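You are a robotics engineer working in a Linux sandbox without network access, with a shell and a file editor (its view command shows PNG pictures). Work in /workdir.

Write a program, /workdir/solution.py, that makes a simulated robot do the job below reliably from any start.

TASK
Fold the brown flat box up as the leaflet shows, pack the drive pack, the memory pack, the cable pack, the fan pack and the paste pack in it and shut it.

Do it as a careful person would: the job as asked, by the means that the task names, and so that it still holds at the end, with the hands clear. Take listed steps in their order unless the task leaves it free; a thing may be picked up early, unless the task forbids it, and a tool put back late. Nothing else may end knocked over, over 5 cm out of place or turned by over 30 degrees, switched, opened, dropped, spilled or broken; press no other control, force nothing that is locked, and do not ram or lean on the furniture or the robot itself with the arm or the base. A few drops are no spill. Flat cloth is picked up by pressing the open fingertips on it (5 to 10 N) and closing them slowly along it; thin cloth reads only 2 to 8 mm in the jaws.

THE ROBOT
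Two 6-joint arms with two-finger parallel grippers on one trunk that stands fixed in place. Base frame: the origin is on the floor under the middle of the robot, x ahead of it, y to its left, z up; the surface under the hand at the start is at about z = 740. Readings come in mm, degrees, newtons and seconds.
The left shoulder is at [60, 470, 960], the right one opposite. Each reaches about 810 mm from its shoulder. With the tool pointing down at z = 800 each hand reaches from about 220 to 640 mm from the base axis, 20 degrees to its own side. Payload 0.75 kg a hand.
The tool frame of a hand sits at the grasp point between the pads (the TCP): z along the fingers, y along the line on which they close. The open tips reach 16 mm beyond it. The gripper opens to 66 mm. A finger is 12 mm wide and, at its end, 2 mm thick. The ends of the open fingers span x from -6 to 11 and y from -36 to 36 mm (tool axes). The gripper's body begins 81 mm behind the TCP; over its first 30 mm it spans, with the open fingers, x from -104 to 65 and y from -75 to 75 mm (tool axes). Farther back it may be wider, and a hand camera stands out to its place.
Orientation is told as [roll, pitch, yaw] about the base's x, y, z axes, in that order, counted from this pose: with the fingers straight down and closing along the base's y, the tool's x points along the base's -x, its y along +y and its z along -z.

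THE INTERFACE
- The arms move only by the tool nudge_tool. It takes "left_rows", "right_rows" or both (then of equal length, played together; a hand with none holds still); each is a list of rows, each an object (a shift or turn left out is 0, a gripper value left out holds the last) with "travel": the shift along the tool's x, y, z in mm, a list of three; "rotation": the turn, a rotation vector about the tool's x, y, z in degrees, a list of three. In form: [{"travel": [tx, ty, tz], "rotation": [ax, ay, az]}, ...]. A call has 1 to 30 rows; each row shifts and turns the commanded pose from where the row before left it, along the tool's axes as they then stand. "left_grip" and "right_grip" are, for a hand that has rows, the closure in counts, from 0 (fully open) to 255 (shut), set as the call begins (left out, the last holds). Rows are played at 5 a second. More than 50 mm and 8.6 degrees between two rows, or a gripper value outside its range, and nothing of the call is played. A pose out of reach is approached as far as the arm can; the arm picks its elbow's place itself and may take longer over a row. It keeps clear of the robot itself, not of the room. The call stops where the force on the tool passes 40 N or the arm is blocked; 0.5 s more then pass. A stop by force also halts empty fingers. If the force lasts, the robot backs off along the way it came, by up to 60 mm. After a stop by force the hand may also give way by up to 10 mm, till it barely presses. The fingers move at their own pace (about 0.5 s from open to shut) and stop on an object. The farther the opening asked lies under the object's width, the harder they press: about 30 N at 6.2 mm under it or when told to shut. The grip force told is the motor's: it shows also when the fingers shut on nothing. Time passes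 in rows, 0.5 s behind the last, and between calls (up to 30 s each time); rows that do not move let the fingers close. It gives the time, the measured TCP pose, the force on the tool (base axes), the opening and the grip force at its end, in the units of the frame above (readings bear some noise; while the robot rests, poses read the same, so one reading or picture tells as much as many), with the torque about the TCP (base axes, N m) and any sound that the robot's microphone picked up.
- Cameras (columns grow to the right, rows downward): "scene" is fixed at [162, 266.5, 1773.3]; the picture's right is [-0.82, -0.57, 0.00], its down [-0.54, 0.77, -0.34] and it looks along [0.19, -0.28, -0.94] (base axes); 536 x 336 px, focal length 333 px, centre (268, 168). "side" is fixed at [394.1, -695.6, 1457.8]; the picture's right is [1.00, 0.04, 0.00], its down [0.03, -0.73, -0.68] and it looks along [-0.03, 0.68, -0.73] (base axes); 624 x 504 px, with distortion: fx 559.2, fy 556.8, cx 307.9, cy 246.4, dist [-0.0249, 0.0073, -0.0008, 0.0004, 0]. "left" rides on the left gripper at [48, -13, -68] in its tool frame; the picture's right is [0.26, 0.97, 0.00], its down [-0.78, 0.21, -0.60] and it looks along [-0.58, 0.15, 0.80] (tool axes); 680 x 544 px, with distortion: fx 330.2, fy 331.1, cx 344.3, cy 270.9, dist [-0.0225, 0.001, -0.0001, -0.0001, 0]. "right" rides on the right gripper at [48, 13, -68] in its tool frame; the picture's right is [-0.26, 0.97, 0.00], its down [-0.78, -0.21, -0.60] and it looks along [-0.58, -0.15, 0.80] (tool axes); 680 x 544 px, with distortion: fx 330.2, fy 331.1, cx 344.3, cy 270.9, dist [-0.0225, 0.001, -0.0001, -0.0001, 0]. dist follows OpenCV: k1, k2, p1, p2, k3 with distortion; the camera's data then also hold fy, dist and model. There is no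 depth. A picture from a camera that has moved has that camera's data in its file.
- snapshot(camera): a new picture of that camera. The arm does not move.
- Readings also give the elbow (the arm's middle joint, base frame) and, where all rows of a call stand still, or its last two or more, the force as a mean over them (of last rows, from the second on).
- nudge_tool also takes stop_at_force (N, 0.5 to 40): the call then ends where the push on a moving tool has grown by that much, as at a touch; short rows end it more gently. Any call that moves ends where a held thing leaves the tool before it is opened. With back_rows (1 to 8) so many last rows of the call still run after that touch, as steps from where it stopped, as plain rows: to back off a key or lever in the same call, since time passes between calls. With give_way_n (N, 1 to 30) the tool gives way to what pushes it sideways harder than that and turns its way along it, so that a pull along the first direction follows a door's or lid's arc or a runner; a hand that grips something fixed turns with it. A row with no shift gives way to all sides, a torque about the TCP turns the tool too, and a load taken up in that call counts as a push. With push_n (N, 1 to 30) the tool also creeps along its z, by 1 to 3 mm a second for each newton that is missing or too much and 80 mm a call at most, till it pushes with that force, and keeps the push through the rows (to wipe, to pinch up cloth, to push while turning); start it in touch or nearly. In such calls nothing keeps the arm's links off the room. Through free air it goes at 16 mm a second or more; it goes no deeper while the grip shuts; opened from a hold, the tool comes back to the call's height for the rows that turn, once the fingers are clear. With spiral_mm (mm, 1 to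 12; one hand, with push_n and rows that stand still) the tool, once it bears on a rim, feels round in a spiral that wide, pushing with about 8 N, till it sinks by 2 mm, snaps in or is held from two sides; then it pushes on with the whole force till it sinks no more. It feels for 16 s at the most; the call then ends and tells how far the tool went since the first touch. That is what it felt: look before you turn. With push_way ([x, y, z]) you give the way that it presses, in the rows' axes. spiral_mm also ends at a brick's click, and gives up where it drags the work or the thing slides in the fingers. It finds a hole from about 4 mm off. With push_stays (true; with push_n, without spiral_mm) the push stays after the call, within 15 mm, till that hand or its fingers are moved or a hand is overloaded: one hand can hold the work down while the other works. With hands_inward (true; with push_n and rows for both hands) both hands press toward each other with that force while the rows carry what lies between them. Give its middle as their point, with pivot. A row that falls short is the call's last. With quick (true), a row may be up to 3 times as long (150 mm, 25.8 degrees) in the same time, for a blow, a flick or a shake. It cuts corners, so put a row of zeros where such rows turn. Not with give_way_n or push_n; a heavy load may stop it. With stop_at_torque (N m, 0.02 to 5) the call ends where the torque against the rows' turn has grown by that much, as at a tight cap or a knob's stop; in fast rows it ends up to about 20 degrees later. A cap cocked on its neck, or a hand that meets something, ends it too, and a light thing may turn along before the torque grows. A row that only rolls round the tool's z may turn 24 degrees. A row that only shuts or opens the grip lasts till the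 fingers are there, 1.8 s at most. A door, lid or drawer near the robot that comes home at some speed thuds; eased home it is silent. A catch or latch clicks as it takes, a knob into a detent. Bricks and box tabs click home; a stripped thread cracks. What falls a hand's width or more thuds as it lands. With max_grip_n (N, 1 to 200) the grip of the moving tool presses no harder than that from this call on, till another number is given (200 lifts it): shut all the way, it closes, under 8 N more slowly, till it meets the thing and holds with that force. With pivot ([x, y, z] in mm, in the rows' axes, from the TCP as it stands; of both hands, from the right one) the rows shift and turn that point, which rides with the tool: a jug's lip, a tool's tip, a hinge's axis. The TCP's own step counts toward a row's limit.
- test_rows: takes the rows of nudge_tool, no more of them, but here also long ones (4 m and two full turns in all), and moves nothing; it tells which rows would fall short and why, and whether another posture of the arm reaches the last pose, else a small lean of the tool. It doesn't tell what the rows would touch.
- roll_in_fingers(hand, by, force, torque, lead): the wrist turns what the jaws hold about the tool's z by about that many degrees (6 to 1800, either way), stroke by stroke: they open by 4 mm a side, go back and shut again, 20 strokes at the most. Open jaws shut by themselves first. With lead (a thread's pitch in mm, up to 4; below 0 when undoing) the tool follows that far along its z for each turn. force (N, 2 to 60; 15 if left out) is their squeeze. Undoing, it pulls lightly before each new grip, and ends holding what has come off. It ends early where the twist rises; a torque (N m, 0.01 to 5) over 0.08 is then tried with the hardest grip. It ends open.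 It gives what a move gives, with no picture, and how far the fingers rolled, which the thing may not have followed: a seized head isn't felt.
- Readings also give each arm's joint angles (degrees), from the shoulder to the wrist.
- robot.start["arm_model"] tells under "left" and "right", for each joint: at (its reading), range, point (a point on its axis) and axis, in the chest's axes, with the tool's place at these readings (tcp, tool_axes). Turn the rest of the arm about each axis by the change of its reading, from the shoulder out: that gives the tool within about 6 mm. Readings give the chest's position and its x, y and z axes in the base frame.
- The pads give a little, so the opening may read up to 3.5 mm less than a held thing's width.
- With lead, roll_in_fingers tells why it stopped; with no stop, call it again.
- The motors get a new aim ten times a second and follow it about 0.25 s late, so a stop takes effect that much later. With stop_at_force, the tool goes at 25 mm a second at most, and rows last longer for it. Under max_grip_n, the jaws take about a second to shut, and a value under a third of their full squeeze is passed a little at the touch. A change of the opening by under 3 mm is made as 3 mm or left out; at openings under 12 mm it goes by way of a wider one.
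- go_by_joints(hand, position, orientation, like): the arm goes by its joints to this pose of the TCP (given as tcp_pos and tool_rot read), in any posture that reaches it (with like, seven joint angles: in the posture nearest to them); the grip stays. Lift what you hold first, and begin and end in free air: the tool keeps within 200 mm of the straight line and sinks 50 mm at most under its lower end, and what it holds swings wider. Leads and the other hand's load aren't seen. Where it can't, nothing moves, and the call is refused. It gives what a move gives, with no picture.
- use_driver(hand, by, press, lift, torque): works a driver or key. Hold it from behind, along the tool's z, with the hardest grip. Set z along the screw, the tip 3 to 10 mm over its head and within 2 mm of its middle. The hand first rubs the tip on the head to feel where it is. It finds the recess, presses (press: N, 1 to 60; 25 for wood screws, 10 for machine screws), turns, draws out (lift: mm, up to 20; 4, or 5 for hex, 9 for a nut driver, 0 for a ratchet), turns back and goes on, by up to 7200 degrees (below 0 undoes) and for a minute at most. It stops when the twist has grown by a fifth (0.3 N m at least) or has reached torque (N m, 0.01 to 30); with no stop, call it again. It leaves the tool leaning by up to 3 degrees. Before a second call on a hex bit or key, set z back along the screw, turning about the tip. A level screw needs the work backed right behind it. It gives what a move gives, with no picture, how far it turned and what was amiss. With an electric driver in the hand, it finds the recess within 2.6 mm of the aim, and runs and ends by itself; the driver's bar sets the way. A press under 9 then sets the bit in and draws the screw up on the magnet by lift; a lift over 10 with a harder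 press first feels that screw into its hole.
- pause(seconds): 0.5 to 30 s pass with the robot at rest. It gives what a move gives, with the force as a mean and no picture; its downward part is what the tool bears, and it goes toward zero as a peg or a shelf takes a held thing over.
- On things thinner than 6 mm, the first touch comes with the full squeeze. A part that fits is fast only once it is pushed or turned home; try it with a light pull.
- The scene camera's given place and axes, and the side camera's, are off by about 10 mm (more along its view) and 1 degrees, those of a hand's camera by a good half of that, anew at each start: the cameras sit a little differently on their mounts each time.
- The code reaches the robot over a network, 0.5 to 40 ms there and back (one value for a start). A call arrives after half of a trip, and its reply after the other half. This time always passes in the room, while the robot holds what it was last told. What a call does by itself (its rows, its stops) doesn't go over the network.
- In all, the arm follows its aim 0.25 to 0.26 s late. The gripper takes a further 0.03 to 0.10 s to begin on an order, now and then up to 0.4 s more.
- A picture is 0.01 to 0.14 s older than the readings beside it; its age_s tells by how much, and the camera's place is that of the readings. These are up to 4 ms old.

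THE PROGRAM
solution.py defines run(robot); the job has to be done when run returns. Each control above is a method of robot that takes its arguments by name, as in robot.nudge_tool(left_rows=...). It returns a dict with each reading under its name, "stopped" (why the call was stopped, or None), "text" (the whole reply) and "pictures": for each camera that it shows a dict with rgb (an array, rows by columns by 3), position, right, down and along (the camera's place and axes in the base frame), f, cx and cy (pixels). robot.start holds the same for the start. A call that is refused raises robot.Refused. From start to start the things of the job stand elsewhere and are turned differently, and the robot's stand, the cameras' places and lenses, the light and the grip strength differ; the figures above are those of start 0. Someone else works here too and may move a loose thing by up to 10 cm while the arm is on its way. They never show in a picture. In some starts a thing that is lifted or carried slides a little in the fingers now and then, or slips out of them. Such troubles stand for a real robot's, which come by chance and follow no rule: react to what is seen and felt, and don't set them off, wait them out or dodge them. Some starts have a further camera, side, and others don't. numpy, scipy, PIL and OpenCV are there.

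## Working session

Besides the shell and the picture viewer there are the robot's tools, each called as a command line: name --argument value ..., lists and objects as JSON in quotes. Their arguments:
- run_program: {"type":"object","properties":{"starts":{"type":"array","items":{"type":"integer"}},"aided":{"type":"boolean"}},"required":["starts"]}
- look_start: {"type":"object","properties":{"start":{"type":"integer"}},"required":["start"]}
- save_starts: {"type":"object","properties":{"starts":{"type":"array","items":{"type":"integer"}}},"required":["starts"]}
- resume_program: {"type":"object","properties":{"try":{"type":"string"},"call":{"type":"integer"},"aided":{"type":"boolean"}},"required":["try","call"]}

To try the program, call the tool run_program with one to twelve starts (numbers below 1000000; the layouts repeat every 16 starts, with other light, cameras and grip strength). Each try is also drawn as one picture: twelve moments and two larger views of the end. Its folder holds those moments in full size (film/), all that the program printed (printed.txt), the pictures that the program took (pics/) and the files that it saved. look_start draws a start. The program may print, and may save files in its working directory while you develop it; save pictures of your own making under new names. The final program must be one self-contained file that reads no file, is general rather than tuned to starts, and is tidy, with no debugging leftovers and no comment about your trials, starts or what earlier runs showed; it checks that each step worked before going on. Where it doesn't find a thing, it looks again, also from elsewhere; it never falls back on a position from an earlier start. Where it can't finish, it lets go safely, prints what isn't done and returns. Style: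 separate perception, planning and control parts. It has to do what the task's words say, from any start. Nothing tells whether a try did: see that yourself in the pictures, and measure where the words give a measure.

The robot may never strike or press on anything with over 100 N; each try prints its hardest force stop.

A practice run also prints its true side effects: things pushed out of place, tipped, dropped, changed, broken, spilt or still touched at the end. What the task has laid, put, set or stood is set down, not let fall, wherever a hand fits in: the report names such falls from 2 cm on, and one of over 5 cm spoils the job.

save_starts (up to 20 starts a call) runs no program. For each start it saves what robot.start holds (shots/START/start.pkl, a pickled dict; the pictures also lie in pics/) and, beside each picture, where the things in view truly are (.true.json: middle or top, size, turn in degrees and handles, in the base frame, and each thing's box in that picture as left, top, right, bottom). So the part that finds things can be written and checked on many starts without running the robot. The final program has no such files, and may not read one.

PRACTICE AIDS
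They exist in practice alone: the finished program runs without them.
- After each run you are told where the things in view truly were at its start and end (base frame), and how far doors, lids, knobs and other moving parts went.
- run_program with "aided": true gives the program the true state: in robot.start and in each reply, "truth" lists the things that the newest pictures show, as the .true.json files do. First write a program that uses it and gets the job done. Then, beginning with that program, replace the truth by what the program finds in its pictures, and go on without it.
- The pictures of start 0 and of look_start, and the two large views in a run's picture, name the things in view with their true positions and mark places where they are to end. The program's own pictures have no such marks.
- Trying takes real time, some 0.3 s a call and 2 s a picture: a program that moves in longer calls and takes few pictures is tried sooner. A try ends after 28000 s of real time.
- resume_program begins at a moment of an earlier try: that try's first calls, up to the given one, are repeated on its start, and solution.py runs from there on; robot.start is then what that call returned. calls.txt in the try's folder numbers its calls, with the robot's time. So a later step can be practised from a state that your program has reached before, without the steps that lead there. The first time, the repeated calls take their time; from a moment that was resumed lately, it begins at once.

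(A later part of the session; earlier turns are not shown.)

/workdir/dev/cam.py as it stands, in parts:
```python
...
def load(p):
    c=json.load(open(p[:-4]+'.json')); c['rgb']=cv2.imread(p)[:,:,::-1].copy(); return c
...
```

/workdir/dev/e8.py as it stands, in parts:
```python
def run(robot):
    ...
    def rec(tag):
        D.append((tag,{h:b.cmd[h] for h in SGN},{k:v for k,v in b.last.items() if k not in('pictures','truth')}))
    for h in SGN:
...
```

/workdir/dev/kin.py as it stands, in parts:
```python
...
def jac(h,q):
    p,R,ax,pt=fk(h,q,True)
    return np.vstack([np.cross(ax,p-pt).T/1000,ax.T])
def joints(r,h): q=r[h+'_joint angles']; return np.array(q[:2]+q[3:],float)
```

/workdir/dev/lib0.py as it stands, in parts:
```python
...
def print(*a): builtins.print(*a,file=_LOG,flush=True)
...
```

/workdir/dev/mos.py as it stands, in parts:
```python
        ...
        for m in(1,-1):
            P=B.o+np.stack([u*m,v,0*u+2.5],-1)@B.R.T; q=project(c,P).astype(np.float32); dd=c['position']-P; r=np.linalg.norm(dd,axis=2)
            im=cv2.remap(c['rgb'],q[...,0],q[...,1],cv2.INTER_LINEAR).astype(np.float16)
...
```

View /workdir/v/mos.png

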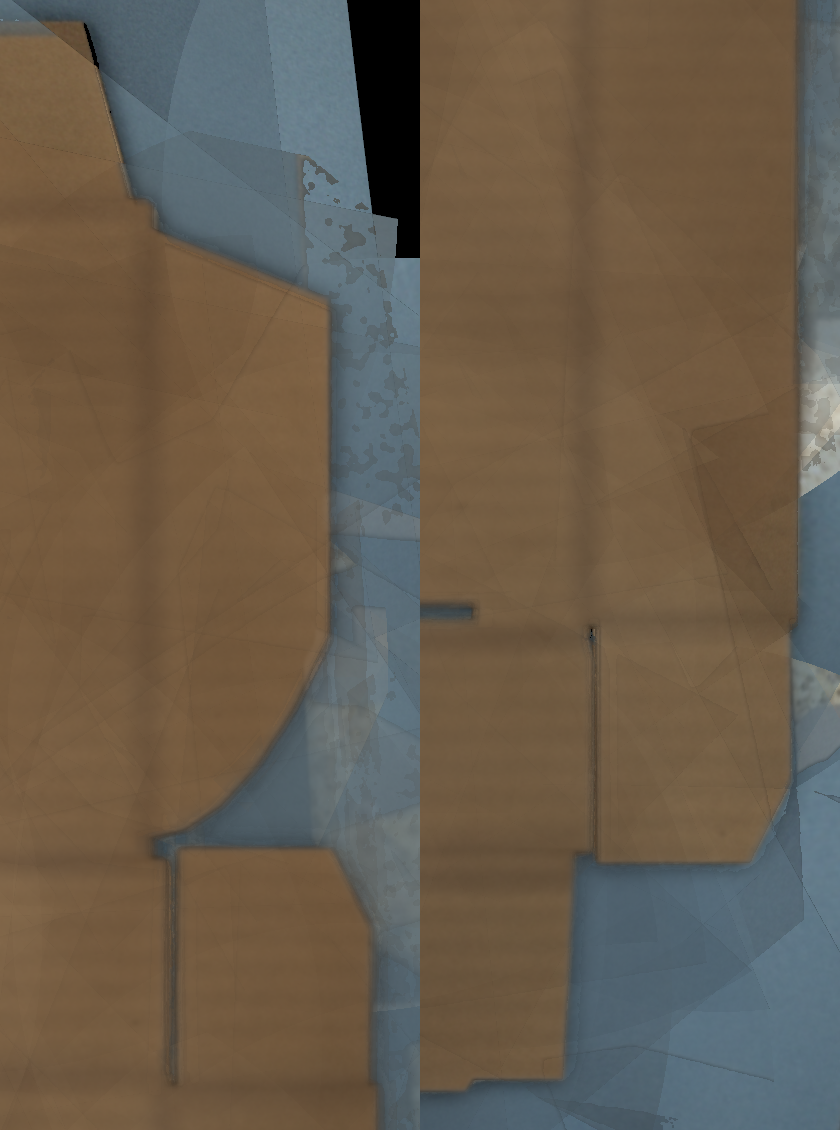

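```bash
mkdir -p /workdir/src; cd /workdir/src; cat > a_geom.py <<'E'
"""Fold a flat mailer box, put five packs into it and shut it, with two soft arms.

Lengths are in mm and angles in degrees; poses are 4 x 4 matrices in the base frame.
"""
import itertools
import math

import cv2
import numpy as np
from scipy.ndimage import map_coordinates
from scipy.optimize import least_squares
from scipy.spatial.transform import Rotation

TABLE = 740.0
HANDS = ("left", "right")
X, Y, Z = np.eye(3)


class Failed(Exception):
    """A step could not be done."""


# ============================================================ geometry

def sin(angle):
    return math.sin(math.radians(angle))


def cos(angle):
    return math.cos(math.radians(angle))


def wrap(angle, period=360.0):
    return (angle + period / 2) % period - period / 2


def unit(vector):
    vector = np.asarray(vector, float)
    return vector / np.linalg.norm(vector, axis=-1, keepdims=True)


def rigid(position=(0, 0, 0), axes=None):
    pose = np.eye(4)
    pose[:3, 3] = position
    if axes is not None:
        pose[:3, :3] = axes
    return pose


def rotation(vector):
    """The matrix of a rotation vector given in degrees."""
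    return cv2.Rodrigues(np.radians(np.asarray(vector, float)))[0]


def rotation_vector(matrix):
    return np.degrees(Rotation.from_matrix(matrix).as_rotvec())


def turn(axis, angle, about=(0, 0, 0)):
    axes = rotation(unit(axis) * angle)
    return rigid(about - axes @ np.asarray(about, float), axes)


def nudged(pose, change):
    """The pose shifted and turned by a six-vector given in its own axes."""
    return pose @ rigid(change[:3], rotation(change[3:]))


def apply(pose, points):
    return np.asarray(points, float) @ pose[:3, :3].T + pose[:3, 3]


def inverse(pose):
    return rigid(-pose[:3, :3].T @ pose[:3, 3], pose[:3, :3].T)


def between(start, end, share):
    swing = rotation_vector(start[:3, :3].T @ end[:3, :3])
    return rigid(start[:3, 3] + share * (end[:3, 3] - start[:3, 3]), start[:3, :3] @ rotation(share * swing))


def apart(first, second):
    """Distance and angle between two poses."""
    swing = rotation_vector(first[:3, :3].T @ second[:3, :3])
    return np.linalg.norm(first[:3, 3] - second[:3, 3]), np.linalg.norm(swing)


def aligned(along, across):
    """Axes whose z is `along` and whose y lies toward `across`."""
    z = unit(along)
    y = unit(across - z * np.dot(across, z))
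    return np.column_stack([np.cross(y, z), y, z])


# ============================================================ the arms

SHOULDER = {"left": np.array([60.0, 470.0, 960.0]), "right": np.array([60.0, -470.0, 960.0])}
MIRROR = {"left": -1.0, "right": 1.0}
UPPER_ARM = np.array([60.0, 0.0, 300.0])
FOREARM = 300.0
WRIST_TO_TCP = 199.7
JOINT_RANGE = np.array([[-172, -101, 8, -170, 8, -170], [172, 68, 172, 170, 121, 170]], float)
JOINT_STIFFNESS = np.radians([75.0, 265.0, 227.0, 78.0, 80.0, 20.0])       # N m per degree
TOOL_AT_ZERO = np.diag([-1.0, 1.0, -1.0])
TIP = np.array([4.0, 0.0, 16.0])                  # between the fingertips, in the tool frame
WIDEST = 66.0


def forward(hand, joints):
    """The tool's pose, and each joint's axis with a point on it."""
    sign = MIRROR[hand]
    waist = rotation(Z * sign * joints[0])
    upper = waist @ rotation(Y * joints[1])
    fore = upper @ rotation(Y * joints[2])
    rolled = fore @ rotation(Z * sign * joints[3])
    tool = rolled @ rotation(Y * joints[4]) @ rotation(Z * sign * joints[5])
    elbow = SHOULDER[hand] + upper @ UPPER_ARM
    wrist = elbow + FOREARM * fore[:, 2]
    axes = np.array([sign * Z, waist[:, 1], waist[:, 1], sign * fore[:, 2], rolled[:, 1], sign * tool[:, 2]])
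    points = np.array([SHOULDER[hand], SHOULDER[hand], elbow, wrist, wrist, wrist])
    return rigid(wrist + WRIST_TO_TCP * tool[:, 2], tool), axes, points


def solve(hand, pose):
    """The joint angles that give this pose of the tool, or None where it is too far."""
    reach = pose[:3, 3] - WRIST_TO_TCP * pose[:3, 2] - SHOULDER[hand]
    span, upper = np.linalg.norm(reach), np.linalg.norm(UPPER_ARM)
    if not 20 < span < upper + FOREARM - 0.2:
        return None
    heading = math.degrees(math.atan2(reach[1], reach[0]))
    slope = math.degrees(math.acos(reach[2] / span))
    at_shoulder = math.acos((upper ** 2 + span ** 2 - FOREARM ** 2) / (2 * upper * span))
    at_wrist = math.acos((FOREARM ** 2 + span ** 2 - upper ** 2) / (2 * FOREARM * span))
    shoulder = slope - math.degrees(at_shoulder + math.atan2(UPPER_ARM[0], UPPER_ARM[2]))
    dip = slope + math.degrees(at_wrist)
    rest = (rotation(Z * heading) @ rotation(Y * dip)).T @ pose[:3, :3]
    first, pitch, last = np.degrees([math.atan2(rest[1, 2], rest[0, 2]), math.acos(np.clip(rest[2, 2], -1, 1)),
                                     math.atan2(rest[2, 1], -rest[2, 0])])
    sign = MIRROR[hand]
    return np.array([sign * heading, shoulder, dip - shoulder, sign * first, pitch, sign * last])


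def joint_load(hand, joints, force, point):
    """The joint torques (N m) with which the tool exerts this force at this point of its frame."""
    pose, axes, points = forward(hand, joints)
    return np.cross(axes, apply(pose, point) - points) @ force / 1000


def read_pose(reply, hand):
    axes = Rotation.from_euler("xyz", reply[hand + "_tool_rot"], degrees=True).as_matrix()
    return rigid(reply[hand + "_tcp_pos"], axes @ TOOL_AT_ZERO)


# ============================================================ the box
# Its frame lies under the middle of the floor: u runs across, v toward the lid, z up.
# Panels with a + or - in their name lie on that side of u.

CARD = 3.0
SIDE_U, WALL_V, EAR_V, WING_U = 101.5, 86.5, 83.0, 96.0
RIDGE_V, INNER_V, LID_V, FLAP_V = 140.0, 146.5, 140.0, 302.4
SIDE_HEIGHT, INNER_HEIGHT, FLAP_LENGTH = 52.0, 51.0, 43.6


def box_panels():
    """Each panel's parent, a point on its crease, the way it leads from there, and its flat outline."""
    def both_ways(half):
        return half + [(-u, v) for u, v in reversed(half)]

    panels = {
        "floor": (None, (0, 0), (0, 1), both_ways([(SIDE_U, -WALL_V), (SIDE_U, WALL_V)])),
        "front": ("floor", (0, -WALL_V), (0, -1), both_ways([(102, -RIDGE_V), (102, -WALL_V)])),
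        "ridge": ("front", (0, -RIDGE_V), (0, -1), both_ways([(98.5, -INNER_V), (98.5, -RIDGE_V)])),
        "inner": ("ridge", (0, -INNER_V), (0, -1), both_ways([(96.5, -198), (98.5, -INNER_V)])),
        "back": ("floor", (0, WALL_V), (0, 1), both_ways([(102, WALL_V), (102, LID_V)])),
        "lid": ("back", (0, LID_V), (0, 1), both_ways([(98, LID_V), (99, FLAP_V)])),
        "flap": ("lid", (0, FLAP_V), (0, 1), both_ways([(94, FLAP_V), (82, 346)])),
    }
    for mark, s in (("+", 1), ("-", -1)):
        def placed(outline, along=1):
            return [(s * u, along * v) for u, v in outline][::s * along]

        ear = [(104, EAR_V), (152.5, EAR_V), (152.5, 123), (143, 143), (104, 143)]
        wing = [(WING_U, 145), (108.5, 148), (122, 160), (142.5, 193), (142.5, 280), (WING_U, 298.5)]
        side = [(SIDE_U, -EAR_V), (153.5, -EAR_V), (153.5, EAR_V), (SIDE_U, EAR_V)]
        panels["side" + mark] = ("floor", (s * SIDE_U, 0), (s, 0), placed(side))
        panels["front ear" + mark] = ("side" + mark, (0, -EAR_V), (0, -1), placed(ear, -1))
        panels["back ear" + mark] = ("side" + mark, (0, EAR_V), (0, 1), placed(ear))
        panels["wing" + mark] = ("lid", (s * WING_U, 0), (s, 0), placed(wing))
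    return panels


PANELS = box_panels()
CREASES = list(PANELS)[1:]


def marked(name, sign):
    return name + ("+" if sign > 0 else "-")


def crease_line(name):
    """A point on a panel's crease and the axis about which it folds, as the blank lies flat."""
    _, point, way, _ = PANELS[name]
    return np.array([*point, CARD / 2]), np.cross([*way, 0], Z)


def fold(frame, angles):
    """For each panel the pose that carries it from its place in the flat blank to where it stands."""
    poses = {"floor": frame}
    for name in CREASES:
        point, axis = crease_line(name)
        poses[name] = poses[PANELS[name][0]] @ turn(axis, angles[name], point)
    return poses


def box_frame(x, y, yaw):
    return rigid((x, y, TABLE), rotation(Z * yaw))


def slab(name):
    """The corners of a panel, lower face first."""
    return np.array([(u, v, z) for z in (0, CARD) for u, v in PANELS[name][3]], float)


SLABS = {name: slab(name) for name in PANELS}
E
cat > b_see.py <<'E'


# ============================================================ perception

class Picture:
    """A camera's picture and lens; `given` is the camera's pose as the robot tells it."""

    def __init__(self, name, data):
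        self.name = name
        self.rgb = cv2.GaussianBlur(np.asarray(data["rgb"], np.float32), (0, 0), 0.8)
        axes = np.column_stack([data["right"], data["down"], data["along"]])
        self.given = rigid(data["position"], Rotation.from_matrix(axes).as_matrix())
        self.focal = np.array([data["f"], data.get("fy", data["f"])], float)
        self.centre = np.array([data["cx"], data["cy"]], float)
        self.radial = (data.get("dist") or (0.0, 0.0))[:2]
        self.size = np.array(self.rgb.shape[1::-1])
        self.warmth = (self.rgb[..., 0] - self.rgb[..., 2]) / (self.rgb.sum(2) + 10)

    def project(self, camera, points):
        """Pixels of points in space; points behind or far beside the camera land outside the picture."""
        seen = (np.asarray(points, float) - camera[:3, 3]) @ camera[:3, :3]
        flat = seen[..., :2] / np.maximum(seen[..., 2:], 1.0)
        square = np.minimum((flat ** 2).sum(-1, keepdims=True), 3.0)
        return flat * (1 + self.radial[0] * square + self.radial[1] * square ** 2) * self.focal + self.centre

    def holds(self, pixels, margin=0):
        return ((pixels >= margin) & (pixels <= self.size - 1 - margin)).all(-1)


def sample(image, pixels, outside=np.nan):
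    return map_coordinates(image, [pixels[..., 1], pixels[..., 0]], order=1, cval=outside)


def image_normals(picture, camera, points, tangents, outward):
    """Pixels of points on edges, and there the edges' outward normals in the picture."""
    pixels = picture.project(camera, points)
    along = picture.project(camera, points + tangents) - pixels
    normals = unit(along[:, ::-1] * [1, -1] + 1e-9)
    way = ((picture.project(camera, points + outward) - pixels) * normals).sum(1)
    return pixels, normals * np.where(way < 0, -1, 1)[:, None]


def find_edges(score, pixels, normals, reach, run=5):
    """How far along each normal the score drops from 1 to 0, nearest such place first; nan for none."""
    steps = np.arange(-reach - run, reach + run + 1)
    profile = sample(score, pixels[:, None] + steps[None, :, None] * normals[:, None])

    def at(offset):
        return profile[:, run + offset:run + offset + 2 * reach]

    with np.errstate(invalid="ignore", divide="ignore"):
        crossing = (at(0) >= 0.5) & (at(1) < 0.5)
        for offset in (run - 1, run):
            crossing &= (at(1 - offset) > 0.62) & (at(offset) < 0.38)
        place = steps[run:run + 2 * reach] + (at(0) - 0.5) / (at(0) - at(1))
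    best = np.where(crossing, np.abs(place), np.inf).argmin(1)
    rows = np.arange(len(pixels))
    return np.where(crossing[rows, best], place[rows, best], np.nan)


def edge_samples(outline, spacing):
    """Points along a polyline, with its direction at each."""
    points, ways = [], []
    for start, end in zip(outline[:-1], outline[1:]):
        length = np.linalg.norm(end - start)
        count = int(length // spacing)
        for share in (np.arange(count) + 0.5) / max(count, 1):
            points.append(start + share * (end - start))
            ways.append((end - start) / length)
    return np.array(points).reshape(-1, 3), np.array(ways).reshape(-1, 3)


# The open fingers' outlines in the right tool's frame, as its camera sees them.
FINGER_OUTLINES = np.array([[[13.6, -44.3, -9.4], [8.3, -33.4, 16.4], [-1.3, -32.6, 15.2], [-15.1, -36.5, -22.0]],
                            [[-13.7, 36.2, -22.0], [-0.3, 32.4, 14.6], [9.5, 32.7, 15.5], [14.8, 43.1, -9.5]]])


def measure_mount(hand, pictures, mount):
    """How a hand's camera really sits on it, from the dark fingers in its pictures: change and covariance."""
    grey = np.percentile([picture.rgb.max(2) for picture in pictures], 65, axis=0)
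    dark, light = np.percentile(grey, (12, 70))
    score = np.clip((light - grey) / (light - dark), -0.2, 1.2)
    points, tangents, outward = [], [], []
    for outline in FINGER_OUTLINES * [1, MIRROR[hand], 1]:
        found, ways = edge_samples(outline, 2.0)
        points.append(found)
        tangents.append(ways)
        outward.append(unit(found - (0.7 * outline[1:3].mean(0) + 0.3 * outline[[0, 3]].mean(0))))
    points, tangents, outward = (np.vstack(part) for part in (points, tangents, outward))
    lens = pictures[0]
    _, normals = image_normals(lens, mount, points, tangents, outward)
    shifts = np.array(list(itertools.product(np.arange(-20, 21, 1.6), repeat=3)))
    pixels = lens.project(mount, points - (shifts @ mount[:3, :3].T)[:, None])
    contrast = sample(score, pixels - 5 * normals, 0.5) - sample(score, pixels + 5 * normals, 0.5)
    change = np.r_[shifts[contrast.mean(1).argmax()], 0, 0, 0]
    spread = np.array([10, 10, 10, 0.45, 0.45, 0.45])
    for reach in (10, 5, 4):
        pixels, normals = image_normals(lens, nudged(mount, change), points, tangents, outward)
        offsets = find_edges(score, pixels, normals, reach, run=4)
        good = np.isfinite(offsets)
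        if good.sum() < 20:
            return np.zeros(6), np.diag(spread ** 2)

        def misses(values):
            moved = lens.project(nudged(mount, values), points) - pixels
            return np.r_[((moved * normals).sum(1) - offsets)[good] / 1.5, values / spread]

        result = least_squares(misses, change, loss="soft_l1")
        change = result.x
    return change, np.linalg.inv(result.jac.T @ result.jac) + np.diag([0.4, 0.4, 0.4, 0, 0, 0]) ** 2


def panel_samples(name):
    corners = SLABS[name][:len(SLABS[name]) // 2]
    return edge_samples(np.vstack([corners, corners[:1]]), 6.0)


EDGES = {name: panel_samples(name) for name in PANELS}


def draw_solids(picture, camera, solids, shrink=1):
    """A mask of convex solids, each given by its corners."""
    mask = np.zeros(picture.size[::-1] // shrink, np.uint8)
    for corners in solids:
        depth = (corners - camera[:3, 3]) @ camera[:3, 2] - 15.0
        if depth.min() < 0:
            front, behind = np.nonzero(depth > 0)[0], np.nonzero(depth <= 0)[0]
            cuts = [corners[i] + (corners[j] - corners[i]) * depth[i] / (depth[i] - depth[j])
                    for i in front for j in behind]
            corners = np.array([*corners[front], *cuts])
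        if len(corners):
            pixels = np.clip((picture.project(camera, corners) + 0.5) / shrink - 0.5, -3e4, 3e4)
            cv2.fillConvexPoly(mask, cv2.convexHull(np.round(pixels * 8).astype(np.int32)), 1, shift=3)
    return mask


class Scene:
    """What is known of the arms' and cameras' errors, the box's place and its creases, as one Gaussian."""

    JOINTS = {"left": slice(0, 6), "right": slice(6, 12)}
    CAMERA = {"left": slice(12, 18), "right": slice(18, 24), "scene": slice(24, 30)}
    PLACE = slice(30, 33)
    ANGLE = {name: 33 + i for i, name in enumerate(CREASES)}
    JITTER = slice(33 + len(CREASES), 39 + len(CREASES))          # of the camera, in one picture

    def __init__(self, start):
        self.mean = np.zeros(self.JITTER.stop)
        spread = np.full(self.JITTER.stop, 0.02)
        self.mount = {}
        for hand in HANDS:
            self.mount[hand] = inverse(read_pose(start, hand)) @ Picture(hand, start["pictures"][hand]).given
            spread[self.JOINTS[hand]] = [1.0, 0.7, 0.7, 2.5, 2.0, 1.5]
            spread[self.CAMERA[hand]] = [8, 8, 8, 0.5, 0.5, 0.5]
        spread[self.CAMERA["scene"]] = [10, 10, 18, 1, 1, 1]
        self.covariance = np.diag(spread ** 2)
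        self.tones = {}

    # ---- what is believed

    @property
    def place(self):
        return self.mean[self.PLACE].copy()

    @property
    def frame(self):
        return box_frame(*self.place)

    @property
    def angles(self):
        return {name: self.mean[index] for name, index in self.ANGLE.items()}

    @property
    def panels(self):
        return fold(self.frame, self.angles)

    def solids(self, frame=None, angles=None):
        poses = fold(self.frame if frame is None else frame, {**self.angles, **(angles or {})})
        return [apply(poses[name], SLABS[name]) for name in PANELS]

    def joint_errors(self, hand):
        return self.mean[self.JOINTS[hand]]

    def true_joints(self, picture):
        return solve(picture.name, picture.given @ inverse(self.mount[picture.name])) + self.joint_errors(picture.name)

    def camera(self, picture):
        """Where the camera really stood."""
        pose = picture.given
        if picture.name in HANDS:
            pose = forward(picture.name, self.true_joints(picture))[0] @ self.mount[picture.name]
        return nudged(pose, self.mean[self.CAMERA[picture.name]] + self.mean[self.JITTER])

    def assume(self, part, mean, covariance):
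        """Forget what was known of this part of the state."""
        index = np.atleast_1d(np.arange(len(self.mean))[part])
        self.mean[index] = mean
        self.covariance[index, :] = 0
        self.covariance[:, index] = 0
        self.covariance[np.ix_(index, index)] = covariance

    def expect_place(self, place=None, shift=8.0, swing=3.0):
        self.assume(self.PLACE, self.place if place is None else place, np.diag([shift, shift, swing]) ** 2)

    def expect_angle(self, name, angle, spread=4.0):
        self.assume(self.ANGLE[name], angle, spread ** 2)

    # ---- telling card from table

    def learn_tones(self, picture):
        """Note the colours of table and card for this camera, from where the box is believed to lie."""
        mask = draw_solids(picture, self.camera(picture), self.solids())
        lit = picture.rgb.max(2) > 0.5 * np.percentile(picture.rgb.max(2), 70)
        around = cv2.dilate(mask, np.ones((41, 41), np.uint8)) > mask
        card = np.percentile(picture.warmth[(mask > 0) & lit], 60)
        table = np.percentile(picture.warmth[around & lit], 30)
        self.tones[picture.name] = table, card

    def cardness(self, picture):
        """1 on card, 0 on the table and nan where the picture is too dark to tell."""
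        table, card = self.tones[picture.name]
        brightness = picture.rgb.max(2)
        score = (picture.warmth - table) / (card - table)
        return np.where(brightness > 0.3 * np.percentile(brightness, 75), score, np.nan)

    def votes(self, picture, shrink):
        score = np.nan_to_num(self.cardness(picture), nan=0.5)
        votes = (np.abs(score - 1) < 0.3).astype(np.float32) - (score < 0.3)
        return cv2.resize(votes, tuple(picture.size // shrink), interpolation=cv2.INTER_AREA)

    # ---- searching

    def search_blank(self, picture):
        """Find the flat blank anywhere on the table in the scene camera's picture."""
        cell = 4.0
        grid = np.stack(np.meshgrid(np.arange(-150, 1000, cell), np.arange(-750, 750, cell), [TABLE]), -1)[:, :, 0]
        pixels = picture.project(self.camera(picture), grid)
        warmth, brightness = sample(picture.warmth, pixels), sample(picture.rgb.max(2), pixels)
        middle = (np.abs(grid[..., 0] - 440) < 140) & (np.abs(grid[..., 1]) < 500) & np.isfinite(warmth)
        lit = np.nan_to_num(brightness) > 0.4 * np.median(brightness[middle])
        table, card = np.percentile(warmth[middle & lit], (20, 80))
        score = np.where(lit, (warmth - table) / (card - table), 0.5)
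        votes = (np.abs(score - 1) < 0.3).astype(np.float32) - (score < 0.3)
        best = (-np.inf,)
        for yaw in range(0, 360, 3):
            template = np.zeros((201, 201), np.uint8)
            for corners in self.solids(box_frame(0, 0, yaw)):
                cv2.fillConvexPoly(template, cv2.convexHull(np.round(corners[:, :2] / cell + 100).astype(np.int32)), 1)
            rim = cv2.dilate(template, np.ones((11, 11), np.uint8)) - template
            match = cv2.filter2D(votes, -1, template.astype(np.float32) - rim, borderType=cv2.BORDER_CONSTANT)
            at = np.unravel_index(match.argmax(), match.shape)
            best = max(best, (match[at] / (template.sum() + rim.sum()), *grid[at][:2], yaw))
        if best[0] < 0.35:
            return False
        self.expect_place(best[1:], 25.0, 4.0)
        self.learn_tones(picture)
        return True

    def agreement(self, pictures, choices):
        """For each choice of (place, angles): how well its outline fits the card seen in the pictures."""
        totals = np.zeros(len(choices))
        for picture in pictures:
            shrink = 1 if picture.name == "scene" else 4
            votes, camera = self.votes(picture, shrink), self.camera(picture)
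            for i, (place, angles) in enumerate(choices):
                mask = draw_solids(picture, camera, self.solids(box_frame(*place), angles), shrink)
                totals[i] += votes[mask > 0].sum()
        return totals

    # ---- fitting

    def outline(self, picture, camera):
        """The points on the box's outline in this picture: panel numbers, points, pixels and normals."""
        poses, parts = self.panels, []
        for number, name in enumerate(PANELS):
            points, tangents = EDGES[name]
            outward = np.cross(tangents, Z)
            view = apply(inverse(poses[name]), camera[:3, 3]) - points
            upper = ((view * outward).sum(1) > 0) != (view[:, 2] > 0)
            axes = poses[name][:3, :3].T
            bulge = outward + np.where(upper, 1, -1)[:, None] * Z
            parts.append((np.full(len(points), number), apply(poses[name], points + upper[:, None] * CARD * Z),
                          tangents @ axes, bulge @ axes))
        numbers, points, tangents, outward = (np.concatenate(part) for part in zip(*parts))
        pixels, normals = image_normals(picture, camera, points, tangents, outward)
        depth = (points - camera[:3, 3]) @ camera[:3, 2]
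        keep = picture.holds(pixels, 6) & (depth > 40)
        mask = draw_solids(picture, camera, self.solids()).astype(np.float32)
        gap = np.clip(4 * picture.focal[0] / np.maximum(depth, 40), 2.5, 12)[:, None]
        keep &= sample(mask, pixels + gap * normals, 0) + sample(mask, pixels + 2.5 * normals, 0) < 0.5
        return numbers[keep], points[keep], pixels[keep], normals[keep], depth[keep]

    def sensitivity(self, picture, camera, numbers, points, pixels, normals):
        """How far each outline point moves along its normal for a unit change in each part of the state."""
        slope = np.column_stack([((picture.project(camera, points + 0.1 * axis) - pixels) * normals).sum(1) * 10
                                 for axis in (X, Y, Z)])

        def swing(axis, about):
            return np.radians((np.cross(axis, points - about) * slope).sum(1))

        rows = np.zeros((len(points), len(self.mean)))
        own = np.column_stack([slope @ camera[:3, :3]] + [swing(axis, camera[:3, 3]) for axis in camera[:3, :3].T])
        rows[:, self.CAMERA[picture.name]] = rows[:, self.JITTER] = -own
        if picture.name in HANDS:
            _, axes, centres = forward(picture.name, self.true_joints(picture))
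            rows[:, self.JOINTS[picture.name]] = -np.column_stack([swing(*joint) for joint in zip(axes, centres)])
        rows[:, self.PLACE] = np.column_stack([slope[:, :2], swing(Z, self.frame[:3, 3])])
        poses = self.panels
        for number, name in enumerate(PANELS):
            while name != "floor":
                point, axis = crease_line(name)
                moved = swing(poses[name][:3, :3] @ axis, apply(poses[name], point))
                rows[numbers == number, self.ANGLE[name]] = moved[numbers == number]
                name = PANELS[name][0]
        return rows

    def fit(self, picture):
        """Bring the belief in line with the box's outline in a picture; tells how many points fit and don't."""
        jitter = [0.3] * 3 + [0.02] * 3 if picture.name == "scene" else [0.6] * 3 + [0.15] * 3
        self.assume(self.JITTER, 0, np.diag(jitter) ** 2)
        score, run = self.cardness(picture), 3 if picture.name == "scene" else 5
        prior, weight = self.mean.copy(), np.linalg.inv(self.covariance)
        doubt, information, fitting = None, weight, np.zeros(0, bool)
        for _ in range(9):
            camera = self.camera(picture)
            numbers, points, pixels, normals, depth = self.outline(picture, camera)
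            if len(points) < 8:
                break
            rows = self.sensitivity(picture, camera, numbers, points, pixels, normals)
            noise = np.hypot(0.5, 0.7 * picture.focal[0] / depth)
            if doubt is None:
                doubt = np.percentile(np.sqrt(((rows @ self.covariance) * rows).sum(1)), 90)
            offsets = find_edges(score, pixels, normals, int(np.clip(3 * doubt, 4, 60)), run)
            found = np.isfinite(offsets)
            rows, offsets, noise = rows[found], offsets[found], noise[found]
            width, step = np.maximum(noise, 0.5 * doubt), np.zeros(len(prior))
            for _ in range(4):
                trust = 0.4 / width ** 2 / (1 + ((offsets - rows @ step) / (1.5 * width)) ** 2)
                information = weight + (rows.T * trust) @ rows
                step = np.linalg.solve(information, (rows.T * trust) @ offsets + weight @ (prior - self.mean))
            self.mean += step
            fitting = np.abs(offsets - rows @ step) < 2 * noise
            doubt *= 0.55
        good, bad = int(fitting.sum()), int((~fitting).sum())
        if good < 15 or bad > 0.6 * good:
            self.mean = prior
            return 0, bad
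        self.covariance = np.linalg.inv(information)
        self.mean[self.JITTER] = 0
        return good, bad
E
cat > ../dev/t_cal.py <<'E'
import pickle,time,glob
exec(open('/workdir/src/a_geom.py').read()); exec(open('/workdir/src/b_see.py').read())
np.set_printoptions(precision=1,suppress=True,linewidth=170)
for run,st in (('011_start10',10),('011_start5',5),('011_start23',23)):
    D=[d for d in pickle.load(open(f'/workdir/runs/{run}/cal.pkl','rb')) if d['pic']]
    for d in D: d['pic']['rgb']=cv2.imdecode(d['pic']['png'],1)
    start=dict(D[0]['r']); start['pictures']={}
    for h in HANDS:
        d=[d for d in D if d['h']==h][0]; start['pictures'][h]=d['pic']
        for k in('_tcp_pos','_tool_rot'): start[h+k]=d['r'][h+k]
    S=Scene(start); t=[t for t in D[0]['r']['truth'] if t['name']=='brown flat box'][0]; print(run,t['centre'],t['yaw'])
    S.expect_place([t['centre'][0]+10,t['centre'][1]-8,t['yaw']+2],20,3)
    for h in HANDS:
        P=[Picture(h,d['pic']) for d in D if d['h']==h][::4]; t0=time.time()
        S.assume(S.CAMERA[h],*measure_mount(h,P,S.mount[h])); m=S.mean[S.CAMERA[h]]
        print(h,'mount',S.mount[h][:3,:3]@m[:3],S.mount[h][:3,:3]@m[3:],round(time.time()-t0,1))
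        S.learn_tones(P[0]); t0=time.time()
        print('  ',[S.fit(p) for p in P],S.joint_errors(h),np.sqrt(np.diag(S.covariance))[S.JOINTS[h]],S.place,round(time.time()-t0,1))
        m=S.mean[S.CAMERA[h]]; print('   mount',S.mount[h][:3,:3]@m[:3],S.mount[h][:3,:3]@m[3:],np.round(S.tones[h],2).tolist())
for st in range(16):
    s=pickle.load(open(f'/workdir/shots/{st}/start.pkl','rb')); S=Scene(s); p=Picture('scene',s['pictures']['scene']); t0=time.time(); ok=S.search_blank(p); a=S.place
    import json; T=json.load(open(f'/workdir/shots/{st}/pics/000_scene.true.json')); T=[v for v in T.values() if isinstance(v,list) and v and isinstance(v[0],dict)][0]; t=[t for t in T if t['name']=='brown flat box'][0]
    print(st,ok,a,S.fit(p),S.place,t['centre'][:2],t['yaw'],round(time.time()-t0,1))
E
python3 ../dev/t_cal.py
```

```text
Traceback (most recent call last):
  File "/workdir/src/../dev/t_cal.py", line 11, in <module>
    S=Scene(start); t=[t for t in D[0]['r']['truth'] if t['name']=='brown flat box'][0]; print(run,t['centre'],t['yaw'])
  File "<string>", line 151, in __init__
  File "<string>", line 15, in __init__
ValueError: The truth value of an array with more than one element is ambiguous. Use a.any() or a.all()
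```

```bash
cd /workdir/src; sed -i 's/self.radial = (data.get("dist") or (0.0, 0.0))\[:2\]/self.radial = (0.0, 0.0) if data.get("dist") is None else data["dist"][:2]/' b_see.py; python3 ../dev/t_cal.py
```

```text
011_start10 [450.0, -73.0, 741.0] -13.0
left mount [-8.5  5.9 12.1] [-0.5 -0.2  1.2] 0.3
   [(22, 3), (40, 3), (43, 6), (52, 6), (44, 15), (37, 8)] [ 0.  -0.1 -0.1 -2.8 -0.5  2.6] [0.8 0.2 0.3 0.1 0.2 0.3] [457.4 -66.6 -13.3] 0.4
   mount [-8.5  5.8 12.2] [-0.7 -0.3  1.1] [0.17000000178813934, 0.18000000715255737]
right mount [-2.2 -3.1  4.2] [ 0.4  0.2 -0.1] 0.3
   [(75, 0), (59, 7), (139, 0), (156, 1), (56, 9), (60, 0)] [-1.2  0.4 -0.6  2.4  0.4  2.8] [0.1 0.2 0.3 0.1 0.2 0.2] [453.7 -72.8 -13.3] 0.4
   mount [-2.3 -2.3  4.3] [ 0.6  0.3 -0. ] [-0.10000000149011612, 0.1599999964237213]
011_start5 [406.0, -84.0, 741.0] 2.0
left mount [-11.1  11.9   0.7] [-0.4  0.2  0.8] 0.3
   [(122, 0), (52, 5), (37, 2), (123, 0), (124, 0), (84, 1)] [-0.   0.2 -0.  -1.8 -0.4  0.8] [0.8 0.2 0.4 0.1 0.3 0.2] [412.1 -79.7   2.9] 0.4
   mount [-11.3  11.9   0.9] [-0.3  0.   0.8] [-0.12999999523162842, 0.12999999523162842]
right mount [ 6.5 -1.5 -5.2] [-0.2  0.4 -0.1] 0.3
   [(43, 5), (78, 0), (61, 0), (121, 7), (136, 0), (46, 7)] [ 1.   0.   0.3 -2.5 -0.5  1.6] [0.1 0.2 0.3 0.1 0.2 0.2] [404.8 -84.8   2.1] 0.4
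   mount [ 6.4 -1.4 -5.1] [-0.1  0.4 -0. ] [-0.11999999731779099, 0.1599999964237213]
011_start23 [439.0, -99.0, 741.0] 3.0
left mount [ 3.6 -0.4 -4.9] [ 0.2 -0.1  0.1] 0.3
   [(93, 1), (85, 0), (72, 0), (90, 0), (92, 0), (85, 1)] [ 0.1  0.1  0.3 -2.3 -2.8 -0.1] [0.8 0.2 0.3 0.1 0.2 0.2] [452.5 -94.4   3.3] 0.4
   mount [ 4.3 -0.3 -4.9] [ 0.3 -0.5  0.1] [-0.05999999865889549, 0.20999999344348907]
right mount [-1.5 -2.6 -0.3] [ 0.  -0.1 -0.6] 0.2
   [(93, 0), (42, 0), (57, 11), (76, 0), (107, 5), (78, 0)] [-0.2  0.4 -0.4 -1.9  1.6 -0.1] [0.1 0.2 0.3 0.1 0.2 0.2] [ 439.7 -104.2    2. ] 0.4
   mount [-1.5 -2.1 -0.2] [ 0.  -0.3 -0.6] [-0.07999999821186066, 0.1899999976158142]
0 True [378. -54.   9.] (165, 0) [378.4 -51.1   9.9] [399.0, -46.0] 10.0 0.7
1 True [446. -90. 348.] (186, 0) [433.9 -80.9 347.2] [411.0, -69.0] -12.0 0.7
2 True [402. -34. 354.] (189, 0) [409.8 -26.9 353.7] [412.0, -15.0] -6.0 0.7
3 True [398.  26. 180.] (205, 0) [403.   28.2 179.8] [399.0, 32.0] 180.0 0.7
4 True [466. -82. 354.] (256, 2) [462.5 -80.9 354.1] [464.0, -95.0] -5.0 0.7
5 True [414. -70.   3.] (207, 0) [414.7 -73.4   2. ] [406.0, -84.0] 2.0 0.7
6 True [ 410. -154.  336.] (183, 0) [ 422.9 -157.3  336.5] [411.0, -172.0] -24.0 0.7
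7 True [442. -86.   3.] (151, 0) [447.8 -80.7   2.8] [439.0, -99.0] 3.0 0.7
8 True [ 466. -130.   33.] (148, 0) [ 461.  -124.9   32.8] [443.0, -132.0] 32.0 0.7
9 True [358. -54. 330.] (161, 4) [358.1 -45.5 329.5] [352.0, -67.0] -30.0 0.7
10 True [442. -58. 348.] (244, 0) [439.4 -58.1 347.8] [450.0, -73.0] -13.0 0.7
11 True [ 454. -154.  357.] (234, 3) [ 453.8 -149.9  356. ] [455.0, -154.0] -4.0 0.7
12 True [434. -78.   3.] (213, 3) [433.3 -83.6   2.4] [444.0, -90.0] 2.0 0.7
13 True [370. -14.  15.] (156, 9) [369.9 -16.9  15. ] [369.0, -12.0] 15.0 0.7
14 True [ 414. -154.    6.] (135, 1) [ 425.2 -161.1    6.4] [424.0, -179.0] 7.0 0.7
15 True [ 414. -118.  357.] (141, 3) [410.8 -99.6 358.4] [389.0, -100.0] -1.0 0.7
```

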